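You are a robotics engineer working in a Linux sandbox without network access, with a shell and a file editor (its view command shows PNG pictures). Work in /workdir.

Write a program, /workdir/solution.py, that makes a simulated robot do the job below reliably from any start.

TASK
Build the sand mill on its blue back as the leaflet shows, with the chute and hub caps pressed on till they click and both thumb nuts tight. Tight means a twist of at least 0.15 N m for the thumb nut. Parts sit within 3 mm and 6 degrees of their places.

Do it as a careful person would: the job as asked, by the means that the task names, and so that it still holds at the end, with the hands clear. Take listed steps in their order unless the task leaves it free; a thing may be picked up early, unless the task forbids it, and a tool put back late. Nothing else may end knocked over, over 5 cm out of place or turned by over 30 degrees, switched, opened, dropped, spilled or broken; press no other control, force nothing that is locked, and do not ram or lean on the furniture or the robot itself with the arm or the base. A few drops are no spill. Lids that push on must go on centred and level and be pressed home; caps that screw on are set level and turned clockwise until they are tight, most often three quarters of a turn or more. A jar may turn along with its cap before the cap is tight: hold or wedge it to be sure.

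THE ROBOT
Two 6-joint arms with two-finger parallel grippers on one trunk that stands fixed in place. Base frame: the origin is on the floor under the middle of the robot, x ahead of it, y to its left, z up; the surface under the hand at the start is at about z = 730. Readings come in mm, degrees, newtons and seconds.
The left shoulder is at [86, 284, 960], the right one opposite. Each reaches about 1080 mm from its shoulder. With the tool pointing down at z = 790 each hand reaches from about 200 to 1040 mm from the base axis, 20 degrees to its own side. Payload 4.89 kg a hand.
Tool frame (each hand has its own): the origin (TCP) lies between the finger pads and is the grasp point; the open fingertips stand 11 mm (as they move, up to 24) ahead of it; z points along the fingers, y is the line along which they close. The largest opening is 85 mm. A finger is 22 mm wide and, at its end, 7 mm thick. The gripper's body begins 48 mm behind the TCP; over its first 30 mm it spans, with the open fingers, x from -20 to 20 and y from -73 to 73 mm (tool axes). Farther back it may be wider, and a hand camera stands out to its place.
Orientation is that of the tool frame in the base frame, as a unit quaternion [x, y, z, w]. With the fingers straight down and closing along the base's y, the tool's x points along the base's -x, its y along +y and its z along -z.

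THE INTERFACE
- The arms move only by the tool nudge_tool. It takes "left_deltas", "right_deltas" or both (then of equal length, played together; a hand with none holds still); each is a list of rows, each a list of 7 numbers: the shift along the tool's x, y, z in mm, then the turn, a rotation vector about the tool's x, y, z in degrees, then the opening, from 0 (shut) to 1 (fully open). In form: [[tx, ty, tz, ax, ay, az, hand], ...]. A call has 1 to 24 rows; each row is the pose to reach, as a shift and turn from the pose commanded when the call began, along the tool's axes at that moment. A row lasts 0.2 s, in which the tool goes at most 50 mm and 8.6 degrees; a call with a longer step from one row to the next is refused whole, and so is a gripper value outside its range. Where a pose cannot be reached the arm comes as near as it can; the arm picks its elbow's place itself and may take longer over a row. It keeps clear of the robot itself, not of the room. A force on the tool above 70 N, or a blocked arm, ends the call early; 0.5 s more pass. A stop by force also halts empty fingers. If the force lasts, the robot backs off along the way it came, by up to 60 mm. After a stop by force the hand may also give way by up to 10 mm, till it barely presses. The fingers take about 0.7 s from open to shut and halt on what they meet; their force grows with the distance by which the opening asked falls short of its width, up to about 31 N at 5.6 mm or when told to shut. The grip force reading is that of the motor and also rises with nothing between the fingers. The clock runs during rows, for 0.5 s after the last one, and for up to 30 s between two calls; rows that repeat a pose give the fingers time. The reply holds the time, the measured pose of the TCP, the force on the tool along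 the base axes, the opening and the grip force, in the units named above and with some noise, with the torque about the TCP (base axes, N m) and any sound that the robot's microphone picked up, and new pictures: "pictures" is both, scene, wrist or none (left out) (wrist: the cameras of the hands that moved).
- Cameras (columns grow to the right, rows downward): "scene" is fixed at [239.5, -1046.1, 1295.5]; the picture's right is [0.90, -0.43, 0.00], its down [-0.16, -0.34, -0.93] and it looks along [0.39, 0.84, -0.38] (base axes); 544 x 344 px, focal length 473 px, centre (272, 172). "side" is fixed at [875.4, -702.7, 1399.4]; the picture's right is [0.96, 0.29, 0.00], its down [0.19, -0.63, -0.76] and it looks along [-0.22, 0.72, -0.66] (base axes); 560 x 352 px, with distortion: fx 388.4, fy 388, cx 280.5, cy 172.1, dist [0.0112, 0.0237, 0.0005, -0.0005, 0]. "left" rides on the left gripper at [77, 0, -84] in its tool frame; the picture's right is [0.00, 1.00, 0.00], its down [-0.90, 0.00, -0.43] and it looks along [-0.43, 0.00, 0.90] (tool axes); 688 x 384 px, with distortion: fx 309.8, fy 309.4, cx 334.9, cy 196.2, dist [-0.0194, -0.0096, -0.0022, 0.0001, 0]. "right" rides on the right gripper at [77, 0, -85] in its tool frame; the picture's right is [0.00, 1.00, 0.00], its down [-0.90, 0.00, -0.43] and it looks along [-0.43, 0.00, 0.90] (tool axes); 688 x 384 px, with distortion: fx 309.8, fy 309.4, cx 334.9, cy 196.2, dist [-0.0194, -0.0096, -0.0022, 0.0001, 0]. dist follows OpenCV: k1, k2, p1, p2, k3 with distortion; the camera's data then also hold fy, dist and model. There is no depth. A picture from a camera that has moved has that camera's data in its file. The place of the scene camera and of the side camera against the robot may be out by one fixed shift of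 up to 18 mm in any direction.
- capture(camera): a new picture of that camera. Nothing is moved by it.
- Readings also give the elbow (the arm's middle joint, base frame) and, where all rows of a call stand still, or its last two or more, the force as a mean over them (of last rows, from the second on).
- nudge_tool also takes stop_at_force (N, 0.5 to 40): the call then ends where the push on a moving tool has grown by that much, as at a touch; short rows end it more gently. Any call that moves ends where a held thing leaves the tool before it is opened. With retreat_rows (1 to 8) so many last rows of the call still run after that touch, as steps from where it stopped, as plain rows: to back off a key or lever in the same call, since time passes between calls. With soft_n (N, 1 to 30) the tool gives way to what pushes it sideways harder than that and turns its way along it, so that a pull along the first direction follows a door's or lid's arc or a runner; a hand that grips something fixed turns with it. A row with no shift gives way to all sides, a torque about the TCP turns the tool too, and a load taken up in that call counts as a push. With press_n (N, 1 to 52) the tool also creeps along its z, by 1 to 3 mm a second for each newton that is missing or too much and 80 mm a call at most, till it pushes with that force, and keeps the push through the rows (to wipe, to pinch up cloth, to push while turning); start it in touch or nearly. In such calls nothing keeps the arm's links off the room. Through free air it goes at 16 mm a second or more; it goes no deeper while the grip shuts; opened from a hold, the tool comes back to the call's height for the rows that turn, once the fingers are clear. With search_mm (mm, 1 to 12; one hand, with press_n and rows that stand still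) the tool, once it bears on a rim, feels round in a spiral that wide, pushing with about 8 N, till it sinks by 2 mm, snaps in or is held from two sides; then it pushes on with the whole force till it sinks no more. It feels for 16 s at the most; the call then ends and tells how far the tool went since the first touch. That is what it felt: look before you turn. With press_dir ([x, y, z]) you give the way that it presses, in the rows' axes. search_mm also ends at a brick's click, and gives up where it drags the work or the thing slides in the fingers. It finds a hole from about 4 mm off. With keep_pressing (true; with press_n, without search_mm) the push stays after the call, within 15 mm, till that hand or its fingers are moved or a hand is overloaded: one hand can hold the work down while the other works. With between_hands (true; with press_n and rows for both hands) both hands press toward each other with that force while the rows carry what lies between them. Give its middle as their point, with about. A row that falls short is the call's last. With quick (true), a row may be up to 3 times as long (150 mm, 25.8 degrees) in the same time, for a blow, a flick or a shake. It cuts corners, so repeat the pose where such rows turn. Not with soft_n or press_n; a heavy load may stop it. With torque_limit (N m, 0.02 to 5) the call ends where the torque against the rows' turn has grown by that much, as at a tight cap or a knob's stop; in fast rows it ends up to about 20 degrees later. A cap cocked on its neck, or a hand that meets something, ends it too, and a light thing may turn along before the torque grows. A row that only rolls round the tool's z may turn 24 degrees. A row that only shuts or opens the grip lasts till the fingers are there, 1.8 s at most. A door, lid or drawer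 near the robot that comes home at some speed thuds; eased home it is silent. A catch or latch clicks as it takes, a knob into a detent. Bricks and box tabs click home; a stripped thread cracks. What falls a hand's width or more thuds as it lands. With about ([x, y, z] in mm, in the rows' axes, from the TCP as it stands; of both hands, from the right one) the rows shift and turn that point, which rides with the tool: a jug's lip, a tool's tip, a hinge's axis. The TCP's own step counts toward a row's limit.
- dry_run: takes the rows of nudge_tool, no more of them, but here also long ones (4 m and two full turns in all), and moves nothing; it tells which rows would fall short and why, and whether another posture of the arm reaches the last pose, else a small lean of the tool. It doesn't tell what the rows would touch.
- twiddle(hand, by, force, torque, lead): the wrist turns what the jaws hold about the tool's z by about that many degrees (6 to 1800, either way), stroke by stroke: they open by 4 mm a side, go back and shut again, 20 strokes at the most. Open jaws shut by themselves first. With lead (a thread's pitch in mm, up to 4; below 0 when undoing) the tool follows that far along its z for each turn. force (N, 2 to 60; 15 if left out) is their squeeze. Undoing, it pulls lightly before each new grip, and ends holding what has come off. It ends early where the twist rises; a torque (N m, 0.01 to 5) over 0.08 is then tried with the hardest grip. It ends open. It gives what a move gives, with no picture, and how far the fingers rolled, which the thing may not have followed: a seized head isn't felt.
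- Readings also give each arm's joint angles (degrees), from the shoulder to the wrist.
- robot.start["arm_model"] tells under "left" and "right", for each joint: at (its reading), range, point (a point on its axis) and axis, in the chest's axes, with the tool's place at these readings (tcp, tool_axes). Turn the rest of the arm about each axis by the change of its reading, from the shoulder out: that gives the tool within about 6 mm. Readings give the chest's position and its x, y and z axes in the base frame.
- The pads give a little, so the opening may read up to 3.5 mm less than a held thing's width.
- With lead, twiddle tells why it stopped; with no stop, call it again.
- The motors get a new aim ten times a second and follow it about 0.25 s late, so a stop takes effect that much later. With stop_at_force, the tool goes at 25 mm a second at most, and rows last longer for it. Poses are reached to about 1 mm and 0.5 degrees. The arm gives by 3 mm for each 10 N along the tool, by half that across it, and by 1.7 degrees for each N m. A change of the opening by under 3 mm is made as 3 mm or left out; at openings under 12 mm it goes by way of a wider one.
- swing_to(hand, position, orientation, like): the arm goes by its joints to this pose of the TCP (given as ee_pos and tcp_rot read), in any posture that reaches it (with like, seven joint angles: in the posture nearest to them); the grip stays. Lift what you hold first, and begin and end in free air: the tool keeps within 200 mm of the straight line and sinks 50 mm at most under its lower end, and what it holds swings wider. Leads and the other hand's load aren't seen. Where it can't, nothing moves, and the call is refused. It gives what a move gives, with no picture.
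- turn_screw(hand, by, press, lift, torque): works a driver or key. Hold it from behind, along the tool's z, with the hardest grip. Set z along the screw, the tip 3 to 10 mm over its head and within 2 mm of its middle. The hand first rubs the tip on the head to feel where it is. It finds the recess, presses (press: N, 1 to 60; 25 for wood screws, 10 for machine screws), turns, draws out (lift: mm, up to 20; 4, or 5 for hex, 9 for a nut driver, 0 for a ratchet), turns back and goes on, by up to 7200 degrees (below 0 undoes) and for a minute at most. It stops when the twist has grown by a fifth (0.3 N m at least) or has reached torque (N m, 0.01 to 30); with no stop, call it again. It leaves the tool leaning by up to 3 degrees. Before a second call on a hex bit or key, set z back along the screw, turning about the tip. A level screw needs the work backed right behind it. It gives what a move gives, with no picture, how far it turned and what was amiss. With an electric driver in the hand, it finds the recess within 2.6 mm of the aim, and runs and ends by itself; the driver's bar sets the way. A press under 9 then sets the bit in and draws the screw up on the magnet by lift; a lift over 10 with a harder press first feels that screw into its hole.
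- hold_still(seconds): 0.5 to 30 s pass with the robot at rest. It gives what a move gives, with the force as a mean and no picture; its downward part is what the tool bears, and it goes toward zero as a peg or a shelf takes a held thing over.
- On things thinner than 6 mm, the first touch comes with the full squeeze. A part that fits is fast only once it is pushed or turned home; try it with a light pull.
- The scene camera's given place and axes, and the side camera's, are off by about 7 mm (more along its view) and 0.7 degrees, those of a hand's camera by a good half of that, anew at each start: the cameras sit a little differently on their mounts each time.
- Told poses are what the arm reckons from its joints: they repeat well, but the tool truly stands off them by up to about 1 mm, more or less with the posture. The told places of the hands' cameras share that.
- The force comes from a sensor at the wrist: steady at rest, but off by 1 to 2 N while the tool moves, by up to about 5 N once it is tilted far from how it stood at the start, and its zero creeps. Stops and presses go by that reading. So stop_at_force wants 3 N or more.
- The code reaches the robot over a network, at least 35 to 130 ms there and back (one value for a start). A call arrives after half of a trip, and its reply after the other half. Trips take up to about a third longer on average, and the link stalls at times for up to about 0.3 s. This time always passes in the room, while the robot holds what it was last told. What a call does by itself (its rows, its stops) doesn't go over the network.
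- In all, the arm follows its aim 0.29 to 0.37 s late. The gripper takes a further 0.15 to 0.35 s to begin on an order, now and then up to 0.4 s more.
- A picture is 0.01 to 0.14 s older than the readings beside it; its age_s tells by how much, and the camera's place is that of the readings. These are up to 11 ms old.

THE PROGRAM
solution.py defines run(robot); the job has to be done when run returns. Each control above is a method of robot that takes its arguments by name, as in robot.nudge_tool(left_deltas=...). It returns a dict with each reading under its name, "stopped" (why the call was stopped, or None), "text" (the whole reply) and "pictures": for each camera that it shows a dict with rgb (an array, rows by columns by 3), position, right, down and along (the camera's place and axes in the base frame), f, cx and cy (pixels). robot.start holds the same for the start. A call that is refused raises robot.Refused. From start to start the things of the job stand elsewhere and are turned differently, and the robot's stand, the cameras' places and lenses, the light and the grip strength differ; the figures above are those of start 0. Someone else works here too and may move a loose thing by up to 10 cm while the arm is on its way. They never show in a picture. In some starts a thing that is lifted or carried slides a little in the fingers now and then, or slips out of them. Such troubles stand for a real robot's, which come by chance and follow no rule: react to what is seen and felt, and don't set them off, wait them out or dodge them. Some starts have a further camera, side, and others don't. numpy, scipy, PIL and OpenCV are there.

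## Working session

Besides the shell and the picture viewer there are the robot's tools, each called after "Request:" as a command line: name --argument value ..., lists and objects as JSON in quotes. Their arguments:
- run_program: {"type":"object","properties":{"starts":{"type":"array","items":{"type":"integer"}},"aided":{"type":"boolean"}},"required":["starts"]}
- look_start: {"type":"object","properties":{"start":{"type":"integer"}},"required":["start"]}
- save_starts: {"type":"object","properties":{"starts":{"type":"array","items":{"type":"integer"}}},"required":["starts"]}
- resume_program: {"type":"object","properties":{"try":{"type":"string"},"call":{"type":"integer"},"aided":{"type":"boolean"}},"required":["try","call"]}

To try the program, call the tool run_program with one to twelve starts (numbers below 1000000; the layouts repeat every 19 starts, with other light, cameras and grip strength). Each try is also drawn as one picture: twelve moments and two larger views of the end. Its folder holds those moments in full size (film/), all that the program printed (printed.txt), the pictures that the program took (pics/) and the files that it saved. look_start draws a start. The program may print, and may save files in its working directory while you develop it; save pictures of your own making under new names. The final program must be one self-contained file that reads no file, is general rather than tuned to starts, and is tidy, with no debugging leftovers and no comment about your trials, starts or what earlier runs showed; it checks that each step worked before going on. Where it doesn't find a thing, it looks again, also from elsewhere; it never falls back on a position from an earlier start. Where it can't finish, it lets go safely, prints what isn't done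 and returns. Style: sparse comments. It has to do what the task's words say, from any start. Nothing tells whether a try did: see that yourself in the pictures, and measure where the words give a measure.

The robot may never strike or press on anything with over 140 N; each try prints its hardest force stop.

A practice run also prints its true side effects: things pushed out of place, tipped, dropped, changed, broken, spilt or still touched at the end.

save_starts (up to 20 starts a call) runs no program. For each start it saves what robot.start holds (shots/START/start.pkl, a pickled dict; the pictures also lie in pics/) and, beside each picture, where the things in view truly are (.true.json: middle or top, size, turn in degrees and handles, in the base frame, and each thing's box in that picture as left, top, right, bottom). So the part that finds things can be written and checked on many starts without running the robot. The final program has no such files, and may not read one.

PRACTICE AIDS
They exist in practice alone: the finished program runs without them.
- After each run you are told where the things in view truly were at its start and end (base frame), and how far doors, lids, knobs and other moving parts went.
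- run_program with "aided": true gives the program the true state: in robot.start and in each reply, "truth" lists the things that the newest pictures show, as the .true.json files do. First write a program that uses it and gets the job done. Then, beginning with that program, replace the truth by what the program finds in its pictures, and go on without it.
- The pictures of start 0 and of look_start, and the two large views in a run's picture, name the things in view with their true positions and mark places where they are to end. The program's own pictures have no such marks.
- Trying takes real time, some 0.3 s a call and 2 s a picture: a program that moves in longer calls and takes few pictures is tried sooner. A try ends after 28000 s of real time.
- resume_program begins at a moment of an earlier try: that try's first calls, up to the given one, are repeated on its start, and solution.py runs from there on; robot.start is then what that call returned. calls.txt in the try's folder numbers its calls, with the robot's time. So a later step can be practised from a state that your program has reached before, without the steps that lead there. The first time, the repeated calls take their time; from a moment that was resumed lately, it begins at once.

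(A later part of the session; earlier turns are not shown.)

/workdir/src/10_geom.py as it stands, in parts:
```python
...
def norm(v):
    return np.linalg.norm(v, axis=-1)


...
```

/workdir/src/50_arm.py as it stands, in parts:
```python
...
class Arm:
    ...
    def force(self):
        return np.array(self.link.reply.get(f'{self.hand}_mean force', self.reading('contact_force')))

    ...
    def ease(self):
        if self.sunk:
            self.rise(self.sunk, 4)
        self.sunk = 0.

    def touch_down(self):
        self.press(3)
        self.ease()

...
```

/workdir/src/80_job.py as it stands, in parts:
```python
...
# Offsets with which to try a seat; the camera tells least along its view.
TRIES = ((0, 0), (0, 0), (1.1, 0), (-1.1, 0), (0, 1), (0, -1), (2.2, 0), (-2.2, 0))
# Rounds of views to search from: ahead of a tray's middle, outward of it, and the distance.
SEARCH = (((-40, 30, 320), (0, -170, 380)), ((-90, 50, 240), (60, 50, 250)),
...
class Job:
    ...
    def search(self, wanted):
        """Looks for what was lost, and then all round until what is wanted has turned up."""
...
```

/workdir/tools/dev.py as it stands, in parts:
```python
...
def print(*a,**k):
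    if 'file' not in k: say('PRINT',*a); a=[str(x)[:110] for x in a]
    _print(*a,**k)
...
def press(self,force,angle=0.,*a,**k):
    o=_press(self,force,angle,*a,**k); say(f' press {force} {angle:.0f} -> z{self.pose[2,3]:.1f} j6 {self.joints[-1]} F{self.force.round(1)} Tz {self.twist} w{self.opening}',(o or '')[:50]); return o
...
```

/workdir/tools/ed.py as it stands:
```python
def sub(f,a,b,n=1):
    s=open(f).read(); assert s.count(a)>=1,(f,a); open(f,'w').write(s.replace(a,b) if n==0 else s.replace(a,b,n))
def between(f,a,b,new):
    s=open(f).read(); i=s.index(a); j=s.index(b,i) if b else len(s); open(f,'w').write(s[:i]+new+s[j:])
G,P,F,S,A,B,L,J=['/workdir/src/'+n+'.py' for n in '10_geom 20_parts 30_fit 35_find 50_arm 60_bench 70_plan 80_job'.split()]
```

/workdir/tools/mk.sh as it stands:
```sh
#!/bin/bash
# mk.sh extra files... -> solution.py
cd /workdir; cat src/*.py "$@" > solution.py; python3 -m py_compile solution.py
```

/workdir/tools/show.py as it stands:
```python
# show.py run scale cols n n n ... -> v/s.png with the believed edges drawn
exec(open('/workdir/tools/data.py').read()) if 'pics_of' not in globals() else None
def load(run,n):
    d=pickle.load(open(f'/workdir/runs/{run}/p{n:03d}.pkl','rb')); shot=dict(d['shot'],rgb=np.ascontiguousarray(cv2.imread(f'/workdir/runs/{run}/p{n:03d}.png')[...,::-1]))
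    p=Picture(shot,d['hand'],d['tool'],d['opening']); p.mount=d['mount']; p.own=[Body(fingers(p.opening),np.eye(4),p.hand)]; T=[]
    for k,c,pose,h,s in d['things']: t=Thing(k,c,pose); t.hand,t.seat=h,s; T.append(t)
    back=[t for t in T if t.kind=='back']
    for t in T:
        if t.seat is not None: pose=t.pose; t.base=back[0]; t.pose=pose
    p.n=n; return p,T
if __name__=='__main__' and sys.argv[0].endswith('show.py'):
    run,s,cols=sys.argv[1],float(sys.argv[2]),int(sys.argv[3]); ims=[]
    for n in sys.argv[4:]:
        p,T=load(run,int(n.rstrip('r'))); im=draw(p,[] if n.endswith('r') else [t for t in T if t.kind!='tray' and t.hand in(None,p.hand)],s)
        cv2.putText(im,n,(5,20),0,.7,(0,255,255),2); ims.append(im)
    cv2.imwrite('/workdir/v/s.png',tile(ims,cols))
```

```bash
cd /workdir; awk '$1>=384 && $1<=392 || $1>=440 && $1<=449 || $1>=484 && $1<=490' runs/036_start1013/calls_dev.txt | cut -c1-290; grep -n 'press 3\|let_go' runs/036_start1013/dev.txt | tail -8 | cut -c1-150;  sed -n '/^\[512/,/^\[545/p' runs/036_start1013/dev.txt | cut -c1-150 | tail -22
```

```text
384 t707.6 r 2r [-2.3  0.5  0.1  0.3 -0.3 -0.   0. ]  -> [801.7, -10.8, 841.4] F[0.2, 0.0, 0.5] T[-0.01, 0.02, -0.01] w26.0 j6 -65.7 
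385 t709.5 r 6r [ 0.2  0.1 15.9  0.1 -0.1 -0.1  0. ] {'stop_at_force': 5} -> [801.7, -10.9, 825.9] F[0.0, 0.2, 0.7] T[-0.04, 0.0, 0.0] w26.0 j6 -65.8 
387 t711.2 r 3r [ 0.1 -0.3  2.2  0.2 -0.1 -0.1  0. ]  -> [802.1, -11.1, 823.3] F[0.2, 0.0, 0.8] T[0.0, 0.04, -0.01] w26.0 j6 -65.7 
388 t712.8 r 10r [ 0.2  0.2 18.6 -0.1 -0.1 -0.   0. ] {'stop_at_force': 5} -> [802.4, -11.2, 820.5] F[0.5, -0.5, 1.1] T[-0.05, -0.01, 0.0] w26.0 j6 -65.7 stopped in row 5 (right hand): the force on the tool changed by as much as was asked; the commanded pose now lies on the row's line, as 
389 t714.5 r 5r [0. 0. 0. 0. 0. 0. 0.] {'press_n': 3} -> [802.4, -11.4, 820.2] F[0.5, -0.5, 2.8] T[-0.06, 0.01, -0.01] w26.0 j6 -65.7 
390 t715.6 r 2r [-0.  -0.  -1.3  0.   0.   0.   0. ]  -> [802.3, -11.4, 820.5] F[-0.1, 0.0, 0.8] T[-0.01, 0.0, -0.01] w26.0 j6 -65.7 
392 t717.5 r 4r [-0.  -0.1 -5.   0.   0.  -0.   0. ]  -> [802.1, -11.3, 825.5] F[0.2, 0.4, 0.3] T[-0.06, 0.02, -0.02] w26.0 j6 -65.7 
440 t771.5 r 3r [-0.1 -0.  -3.7  0.   0.   0.   0. ]  -> [801.7, -8.1, 825.1] F[-0.1, 0.0, 0.6] T[-0.02, -0.02, -0.02] w26.0 j6 -65.9 
441 t772.8 r 3r [ 2.2  0.3 -0.  -0.  -0.  -0.   0. ] {'stop_at_force': 5} -> [801.8, -9.5, 824.9] F[-0.3, 0.3, 0.4] T[-0.05, -0.05, -0.02] w26.0 j6 -66.0 
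443 t774.5 r 3r [ 2.3 -0.1  2.   0.  -0.1 -0.   0. ]  -> [801.8, -12.0, 823.0] F[0.0, 0.3, 0.5] T[-0.05, 0.0, -0.02] w26.0 j6 -66.2 
444 t776.0 r 10r [ 0.5  0.2 18.7 -0.  -0.  -0.   0. ] {'stop_at_force': 5} -> [801.8, -12.0, 819.9] F[-0.4, 0.1, 0.7] T[-0.06, -0.01, -0.02] w26.0 j6 -66.2 stopped in row 5 (right hand): the force on the tool changed by as much as was asked; the commanded pose now lies on the row's line, a
445 t777.7 r 5r [0. 0. 0. 0. 0. 0. 0.] {'press_n': 3} -> [800.8, -12.5, 816.8] F[0.3, 0.1, 0.7] T[-0.02, 0.03, -0.01] w26.0 j6 -66.2 
446 t778.9 r 2r [-0.  -0.  -0.4  0.  -0.  -0.   0. ]  -> [800.8, -12.4, 816.8] F[0.0, 0.3, 0.8] T[-0.05, 0.01, -0.01] w26.0 j6 -66.2 
448 t780.7 r 4r [-0.2 -0.  -8.  -0.   0.   0.   0. ]  -> [800.9, -12.4, 825.3] F[0.2, 0.2, 0.5] T[-0.04, 0.01, -0.02] w26.0 j6 -66.2 
449 t781.9 l 2r [ 0.  0.  0. -0.  0.  0.  1.]  -> [459.4, 398.1, 979.9] F[0.1, 1.0, 0.2] T[-0.14, 0.02, 0.01] w85.2 j6 -19.7 
484 t820.1 r 3r [ 1.2  0.   2.  -0.  -0.  -0.   0. ]  -> [799.0, -11.4, 822.9] F[0.5, 0.3, 0.8] T[-0.06, 0.06, -0.01] w26.0 j6 -65.9 
485 t821.5 r 10r [ 0.5 -0.1 18.7 -0.   0.  -0.   0. ] {'stop_at_force': 5} -> [799.7, -12.1, 820.4] F[0.0, 0.3, 0.9] T[-0.05, 0.0, -0.01] w26.0 j6 -65.9 stopped in row 4 (right hand): the force on the tool changed by as much as was asked; the commanded pose now lies on the row's line, as f
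486 t823.2 r 5r [0. 0. 0. 0. 0. 0. 0.] {'press_n': 3} -> [799.7, -11.7, 817.4] F[0.2, 0.4, 1.1] T[-0.08, 0.0, -0.02] w26.0 j6 -65.9 
487 t824.4 r 2r [-0.  -0.  -0.5  0.   0.  -0.   0. ]  -> [799.6, -12.0, 818.1] F[0.1, 0.4, 0.9] T[-0.08, 0.01, -0.01] w26.0 j6 -65.9 
489 t826.2 r 4r [-0.2 -0.  -6.5  0.   0.  -0.   0. ]  -> [799.8, -11.7, 823.9] F[-0.1, 0.3, 0.7] T[-0.07, -0.01, -0.02] w26.0 j6 -65.9 
490 t827.6 r 3r [-1.3  0.2 -0.7 -0.   0.  -0.2  0. ] {'stop_at_force': 5} -> [799.5, -10.6, 824.7] F[0.1, 0.0, 0.5] T[-0.01, 0.01, -0.02] w26.0 j6 -66.3 
396:[494 t832 r1610]  press 3 0 -> z821.0 j6 -66.3 F[-0.2  0.2  2.8] Tz -0.02 w26.0 
401:[502 t841 r1634]  press 3 0 -> z820.8 j6 -65.8 F[ 0.1 -0.1  2.9] Tz -0.01 w26.0 
406:[510 t850 r1658]  press 3 0 -> z821.0 j6 -65.6 F[0.4 0.4 2.5] Tz -0.01 w26.0 
411:[518 t859 r1682]  press 3 0 -> z814.9 j6 -66.0 F[-0.1  0.6  3. ] Tz -0.02 w26.0 
414:[520 t860 r1688]  let_go at [ -31.8 -107.8   59.6   -0.8    1.2   44.9]
480:[645 t1115 r2449]  let_go at [ 11.6  38.9  52.5   0.2  -0.1 -14.7]
504:[669 t1170 r2553]  let_go at [-14.6 -13.5  52.3   0.2  -0.4  14.9]
530:[695 t1236 r2692]  let_go at [ 11.7 -65.3  53.    0.1   0.4   0. ]
[677 t1195 r2608]  = True
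[677 t1195 r2621]  plan l cap 24.0 lean 0 head -39/6 goal lean 1 w21.6 13.4s
[677 t1195 r2622] reach_for l cap[649.5 471.4 734.   25.3] [ 655.2  467.4  763.3 -108.4] 26.60
[680 t1214 r2639]   fit shows p159 cap [ 0.1  0.1  0.   0.   0.  -0. ] s0.96 l0.88 
[681 t1216 r2641]  = True
[686 t1225 r2657]  held p160 [ 0.2  0.1  0.1 -0.1  0.9  0.1] s0.92/71 l0.88 w21.6
[686 t1225 r2657]  fit fit_back p160 back [ 0.2  0.1  0.   0.   0.  -0.1] s1.00/198 chute s0.75/10 hopper s0.00/0 foot s0.92/165 bar s0.78/604 nut s0.
[689 t1228 r2664]  held p161 [ 0.  -0.  -0.5  0.  -1.5  0.1] s0.91/70 l0.87 w21.6
[689 t1228 r2665]  fit line_up p161 back [-0.3  0.   0.   0.   0.   0.1] s1.00/184 chute s0.00/2 hopper s0.00/0 foot s0.95/233 bar s0.75/526 nut s0.00
[691 t1230 r2669]  held p162 [ 0.1 -0.  -0.4  0.  -0.7 -0. ] s0.86/69 l0.87 w21.6
[691 t1230 r2669]  fit line_up p162 back [ 0.4  0.1  0.   0.   0.  -0.1] s0.99/188 chute s0.84/38 hopper s0.00/0 foot s0.95/234 bar s0.75/526 nut s0.0
[694 t1234 r2682]  held p163 [ 0.4  0.  -0.4  0.   0.7  0. ] s0.90/69 l0.86 w21.6
[694 t1234 r2682]  fit line_up p163 back [-0.3 -0.1  0.   0.   0.   0.1] s1.00/185 chute s0.62/34 hopper s0.00/0 foot s0.94/254 bar s0.75/504 nut s0.0
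[695 t1236 r2692] ! heard: snap
[695 t1236 r2692]  press 14 0 -> z810.9 j6 -3.3 F[-2.   2.1 11.1] Tz 0.01 w21.6 
[695 t1236 r2692]  let_go at [ 11.7 -65.3  53.    0.1   0.4   0. ]
[698 t1241 r2707] confirm cap[806.7  45.7 783.1  39.1]
[701 t1244 r2711]   fit fit_back p164 back [ 0.2 -0.5  0.   0.   0.  -0.1] s1.00/221 chute s0.81/16 hopper s0.00/0 foot s0.93/332 bar s0.75/533 nut s0
[701 t1244 r2711]   fit confirm p164 cap [-0.   0.   0.3 -0.4 -0.4 -0. ] s0.95 l0.83 seat error [ 0.1 -0.   0.8 -0.4 -0.4 -0. ]
[701 t1244 r2711]  = True
[701 t1244 r2711] recover True
[705 t1252 r2722] PRINT END 0 left; t 1252 real 2722
```

```bash
cd /workdir; cat src/50_arm.py; python3 tools/show.py 036_start1013 1 2 103 104 118 128
```

```text
# Moving.

OVERHEAD = TABLE + 85
LINK = 60  # the radius of the arm's links
GIVE = .52  # mm that the arm yields for each newton


class Chain:
    """An arm's kinematics, from the model that the robot gives."""

    def __init__(self, model, chest):
        self.real = [i for i, axis in enumerate(model['axis']) if any(axis)]
        self.zero = np.array(model['at'])[self.real]
        self.range = np.array(model['range'])[self.real]
        self.points = carry(chest, np.array(model['point'])[self.real])
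        self.axes = unit(np.array(model['axis'])[self.real] @ chest[:3, :3].T)
        self.tool = chest @ frame(model['tcp'], Rotation.from_matrix(np.array(model['tool_axes']).T).as_matrix())
        self.base = self.points[0]

    def forward(self, q):
        """The tool's pose, and each joint's place and axis."""
        turns = Rotation.from_rotvec(self.axes * (q - self.zero)[:, None], degrees=True).as_matrix()
        T, points, axes = np.eye(4), [], []
        for R, point, axis in zip(turns, self.points, self.axes):
            points.append(T[:3, :3] @ point + T[:3, 3])
            axes.append(T[:3, :3] @ axis)
            T = T @ frame(point - R @ point, R)
        return T @ self.tool, np.array(points), np.array(axes)

    def solve(self, goal, seed=None):
        """Joint angles for a pose in the arm's usual posture, or None."""
        q = (self.zero if seed is None else seed).copy()
        for _ in range(40):
            T, points, axes = self.forward(q)
            sense = np.sign(axes[-1] @ T[:3, 2])
            E = T[:3, :3].T @ goal[:3, :3]
            roll = np.degrees(np.arctan2(E[1, 0] - E[0, 1], E[0, 0] + E[1, 1]))
            if abs(roll) > 20:
                q[-1] += sense * roll
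                continue
            error = np.r_[goal[:3, 3] - T[:3, 3], 300 * T[:3, :3] @ Rotation.from_matrix(E).as_rotvec()]
            if norm(error) < .5:
                q[-1] = wrap(q[-1])
                return q if ((q > self.range[:, 0] + 3) & (q < self.range[:, 1] - 3)).all() else None
            J = np.r_[np.cross(axes, T[:3, 3] - points).T, 300 * axes.T]
            step = np.degrees(np.linalg.solve(J.T @ J + 30 * np.eye(len(q)), J.T @ error))
            if abs(step).max() < .02:
                break
            q += step / max(1, abs(step).max() / 25)
            q[2] = max(q[2], 3)
        return None


class Arm:
    def __init__(self, link, hand):
        self.link, self.hand = link, hand
        start = link.reply
        chest = frame(start['chest position'], np.array(start['chest axes']).T)
        self.chain = Chain(start['arm_model'][hand], chest)
        self.order = 1.
        self.mount = inv(self.pose) @ Picture(start['pictures'][hand]).told
        self.sense = np.sign(self.chain.axes[-1] @ self.chain.tool[:3, 2])
        self.aim, self.evidence, self.sunk = self.pose, 1, 0.
        self.held, self.calibrated, self.station = None, False, self.pose

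    def reading(self, name):
        return self.link.reply[f'{self.hand}_{name}']

    @property
    def pose(self):
        return frame(self.reading('ee_pos'), Rotation.from_quat(self.reading('tcp_rot')).as_matrix())

    @property
    def opening(self):
        return self.reading('gripper_width')

    @property
    def joints(self):
        return np.array(self.reading('joint angles'))[self.chain.real]

    @property
    def wrist(self):
        """The last joint's angle, counted round the tool's z."""
        return self.sense * self.joints[-1]

    @property
    def force(self):
        return np.array(self.link.reply.get(f'{self.hand}_mean force', self.reading('contact_force')))

    @property
    def twist(self):
        return self.reading('torque')[2]

    @property
    def load(self):
        """Corners of the hand and of what it holds, in the tool frame."""
        held = [carry(self.held.pose, self.held.shape.corners)] if self.held else []
        return np.vstack([HAND, *held])

    def holds(self, hold):
        return hold.least < self.opening < hold.width + 2

    def play(self, poses, **options):
        steps = [inv(self.aim) @ pose for pose in poses]
        rows = [[*map(float, untwist(step)), float(self.order)] for step in steps]
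        reply = self.link.call('nudge_tool', **{f'{self.hand}_deltas': rows}, **options)
        self.track(poses[-1], reply['stopped'])
        return reply['stopped']

    def track(self, goal, lost):
        """Keeps an estimate of the commanded pose, round which the measured one scatters."""
        way, error = norm(untwist(inv(self.aim) @ goal)), untwist(inv(goal) @ self.pose)
        if lost or norm(error[:3]) > 1.6 or norm(error[3:]) > .9:
            self.aim, self.evidence = self.pose, 1
        elif way > .5:
            self.evidence = 1 + 1 / (1 / self.evidence + (way / 150) ** 2)
            self.aim = goal @ twist(error / self.evidence)
        else:
            self.aim = goal

    def line(self, start, goal, stride=35.):
        """Poses along a straight way, with the wrist rolling in the sense that its joint allows."""
        q = self.chain.solve(goal, self.joints)
        roll = 0. if q is None else self.sense * (q[-1] - self.joints[-1])
        rest = untwist(inv(start) @ goal @ turn(z=-roll))
        n = int(max(norm(rest[:3]) / stride, (norm(rest[3:]) + abs(roll)) / 8)) + 1
        return [start @ twist(rest * i / n) @ turn(z=roll * i / n) for i in range(1, n + 1)]

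    def follow(self, poses, rest=1, **options):
        """Goes through the poses; returns why it was stopped, or None."""
        while len(poses) + rest > 24:
            batch, poses = poses[:18], poses[18:]
            stopped = self.play(batch, **options)
            if stopped:
                return stopped
        return self.play(poses + poses[-1:] * rest, **options)

    def move(self, goal, stride=35., **options):
        return self.follow(self.line(self.aim, goal, stride), **options)

    def rise(self, height, stride=10.):
        return self.move(shift(z=height) @ self.aim, stride)

    def roll(self, angle, step=23.5, **options):
        n = int(abs(angle) / step) + 1
        return self.follow([self.aim @ turn(z=angle * i / n) for i in range(1, n + 1)], **options)

    def press(self, force, angle=0., step=23.5, rest=4, **options):
        """Pushes straight down; the commanded pose then lies deeper than the tool, by the arm's give."""
        before, wrist = self.aim, self.wrist
        stopped = self.roll(angle, step, rest=rest, press_n=force, press_dir=list(-before[2, :3]), **options)
        self.sunk = GIVE * max(self.force[2], 0)
        rolled = self.wrist - wrist if stopped else angle
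        self.aim = shift(z=self.pose[2, 3] - self.sunk - before[2, 3]) @ before @ turn(z=rolled)
        return stopped

    def ease(self):
        if self.sunk:
            self.rise(self.sunk, 4)
        self.sunk = 0.

    def touch_down(self):
        self.press(3)
        self.ease()

    def preset(self, opening):
        """Sets the opening that the fingers take on during the next move."""
        self.order = float(np.clip(opening / 85, 0, 1))

    def grip(self, opening):
        self.preset(opening)
        self.play([self.aim] * 3)

    def look(self):
        picture = Picture(self.link.capture(self.hand), self.hand, self.pose, self.opening)
        picture.mount = self.mount
        picture.own = [Body(fingers(self.opening), np.eye(4), self.hand)]
        return picture

    def distance(self, point):
        return norm(point[..., :2] - self.chain.base[:2])

    def facing(self, point):
        return bearing(point[:2] - self.chain.base[:2])

    def reaches(self, pose, bend=16):
        """Whether the arm gets there with its elbow still bent that far."""
        q = self.chain.solve(pose) if self.distance(pose[:3, 3]) < 1100 else None
        return q is not None and q[2] > bend

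    def bulk(self, tool):
        """Balls (x, y, z, radius) that fill the arm and its hand at that pose."""
        _, joints, _ = self.chain.forward(self.chain.solve(tool))
        line = np.vstack([joints[2:5], carry(tool, [(0, 0, -242), (0, 0, -140)])])
        links = np.vstack([np.linspace(a, b, int(norm(b - a) / 30) + 2) for a, b in zip(line, line[1:])])
        hand = carry(tool, whole_hand(30).skin[::2])
        return np.r_[np.c_[links, np.full(len(links), LINK)], np.c_[hand, np.zeros(len(hand))]]

    def is_free(self, poses):
        """Whether the robot would go through the poses without falling short."""
        rows = [[*map(float, untwist(inv(self.aim) @ pose)), self.order] for pose in poses]
        return 'fall short' not in self.link.robot.dry_run(**{f'{self.hand}_deltas': rows})['text']

    def viewpoint(self, target, distance, heading=0, lean=0):
        """A pose with the target on the camera's axis; the hand leans out as far as it has to."""
        for more in range(0, 41, 8):
            T = turn(z=self.facing(target)) @ turn(y=-lean - more) @ turn(z=heading) @ DOWN
            camera = T @ self.mount
            far = max(distance, (OVERHEAD + 30 - target[2] + camera[2, 3]) / -camera[2, 2])
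            T[:3, 3] = target - carry(camera, [0, 0, far])
            if self.reaches(T, 25):
                return T
        return None


class Link:
    """The robot, its newest readings, and how many parts it has heard click home and not pop off again."""

    def __init__(self, robot):
        self.robot, self.reply, self.clicks = robot, robot.start, 0

    def call(self, name, **arguments):
        self.reply = getattr(self.robot, name)(**arguments)
        heard = str(self.reply.get('heard'))
        self.clicks = max(0, self.clicks + heard.count('snap') - heard.count('pop'))
        return self.reply

    def capture(self, camera):
        self.reply = {**self.reply, **self.robot.capture(camera=camera)}
        return self.reply['pictures'][camera]
```

View /workdir/v/s.png

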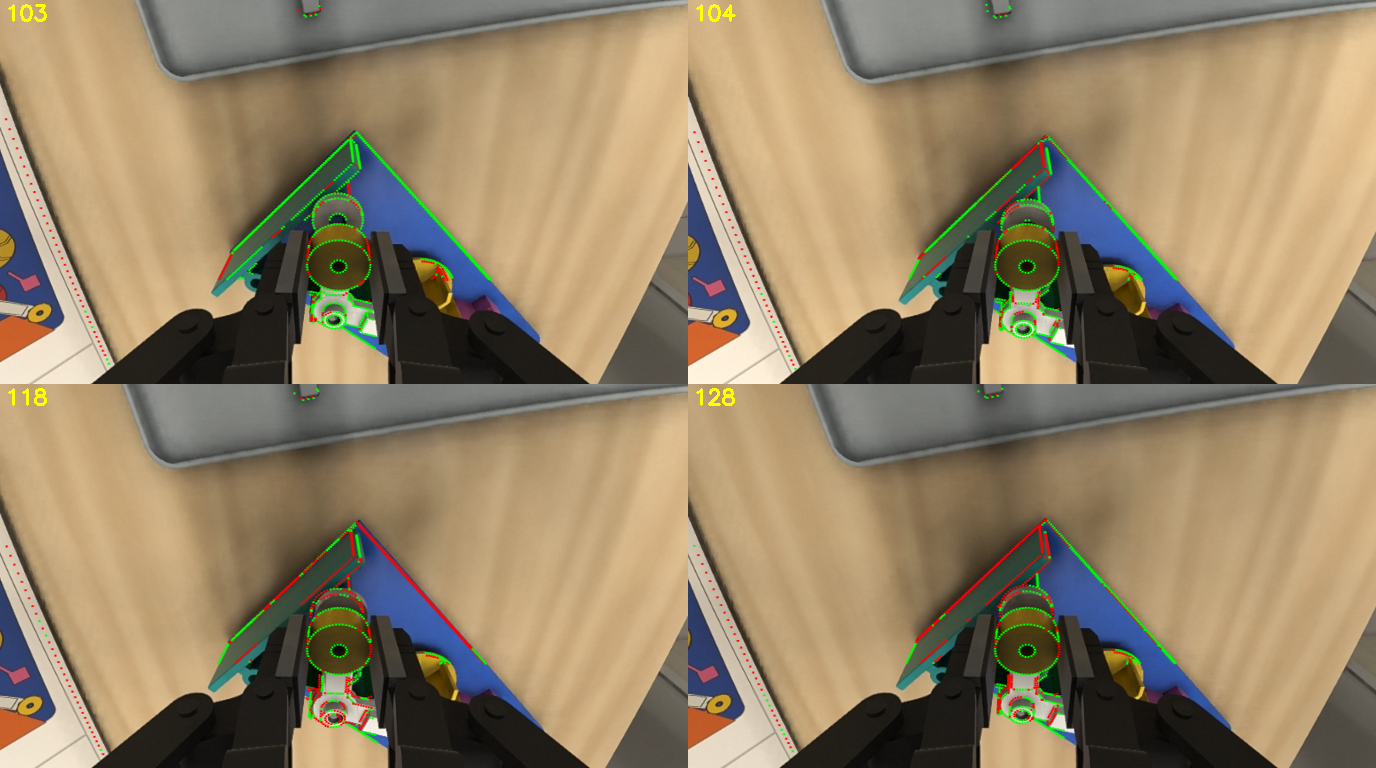

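```bash
cd /workdir; cat > /tmp/e.py <<'E'
exec(open('tools/ed.py').read())
sub(A,"""    def touch_down(self):
        self.press(3)
        self.ease()
""","""    def touch_down(self):
        for _ in range(3):
            self.press(3)
            if self.force[2] > 1.8:
                break
        self.ease()
""")
sub(J,"""TRIES = ((0, 0), (0, 0), (1.1, 0), (-1.1, 0), (0, 1), (0, -1), (2.2, 0), (-2.2, 0))
""","""TRIES = ((0, 0), (0, 0), (1.1, 0), (-1.1, 0), (0, 1), (0, -1), (2.2, 0), (-2.2, 0),
         *itertools.product((1.4, -1.4), (1.1, -1.1)))
""")
E
python3 /tmp/e.py; tools/mk.sh tools/dev.py
# how far from the believed seat did each part go in, and in how many tries
cat > tools/acc.py <<'E'
import sys,re,glob,numpy as np
from collections import defaultdict
seats={'axle':[(12,38),(-14,-14),(12,-66)],'wheel':[(12,38),(-14,-14),(12,-66)],'cap':[(12,38),(-14,-14),(12,-66)],'chute':[(-36,44)],'hopper':[(0,88)],'foot':[(0,-106)],'bar':[(0,0)],'nut':[(-31,88),(-31,-106)]}
E=defaultdict(list)
for d in sorted(sum([glob.glob(f'/workdir/runs/{a}_*') for a in sys.argv[1:]],[])):
    kind=None
    for l in open(d+'/dev.txt'):
        m=re.search(r'STEP (\d+) (\w+)',l)
        if m: kind=m.group(2); n=0; step=m.group(1)
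        if 'fit line_up' in l: n+=1
        m=re.search(r'let_go at \[([^\]]+)\]',l)
        if m and kind:
            v=np.array(m.group(1).split(),float); e=min((v[:2]-s for s in np.array(seats[kind])),key=np.linalg.norm)
            if np.linalg.norm(e)<5: E[kind].append((np.linalg.norm(e),n,d[-4:],step))
for k,v in E.items():
    e=np.array([x[0] for x in v]); print(k,len(v),'err med %.2f p90 %.2f max %.2f'%(np.median(e),np.percentile(e,90),e.max()),'many looks:',[(x[2],x[3],x[1]) for x in v if x[1]>3])
E
python3 tools/acc.py 035 036
```

```text
axle 60 err med 0.41 p90 0.78 max 1.08 many looks: []
chute 20 err med 0.89 p90 1.08 max 1.57 many looks: [('1011', '3', 4)]
wheel 60 err med 0.42 p90 0.79 max 1.04 many looks: []
hopper 20 err med 0.41 p90 0.64 max 1.20 many looks: [('1000', '7', 5)]
foot 20 err med 0.52 p90 0.92 max 1.00 many looks: [('1008', '8', 4), ('1010', '8', 4), ('1012', '8', 6)]
bar 20 err med 0.41 p90 0.59 max 0.78 many looks: []
nut 40 err med 0.28 p90 0.64 max 1.97 many looks: [('1009', '11', 4), ('1013', '11', 17)]
cap 60 err med 0.77 p90 1.15 max 1.39 many looks: [('1004', '13', 5), ('1006', '14', 4), ('1010', '12', 6)]
```

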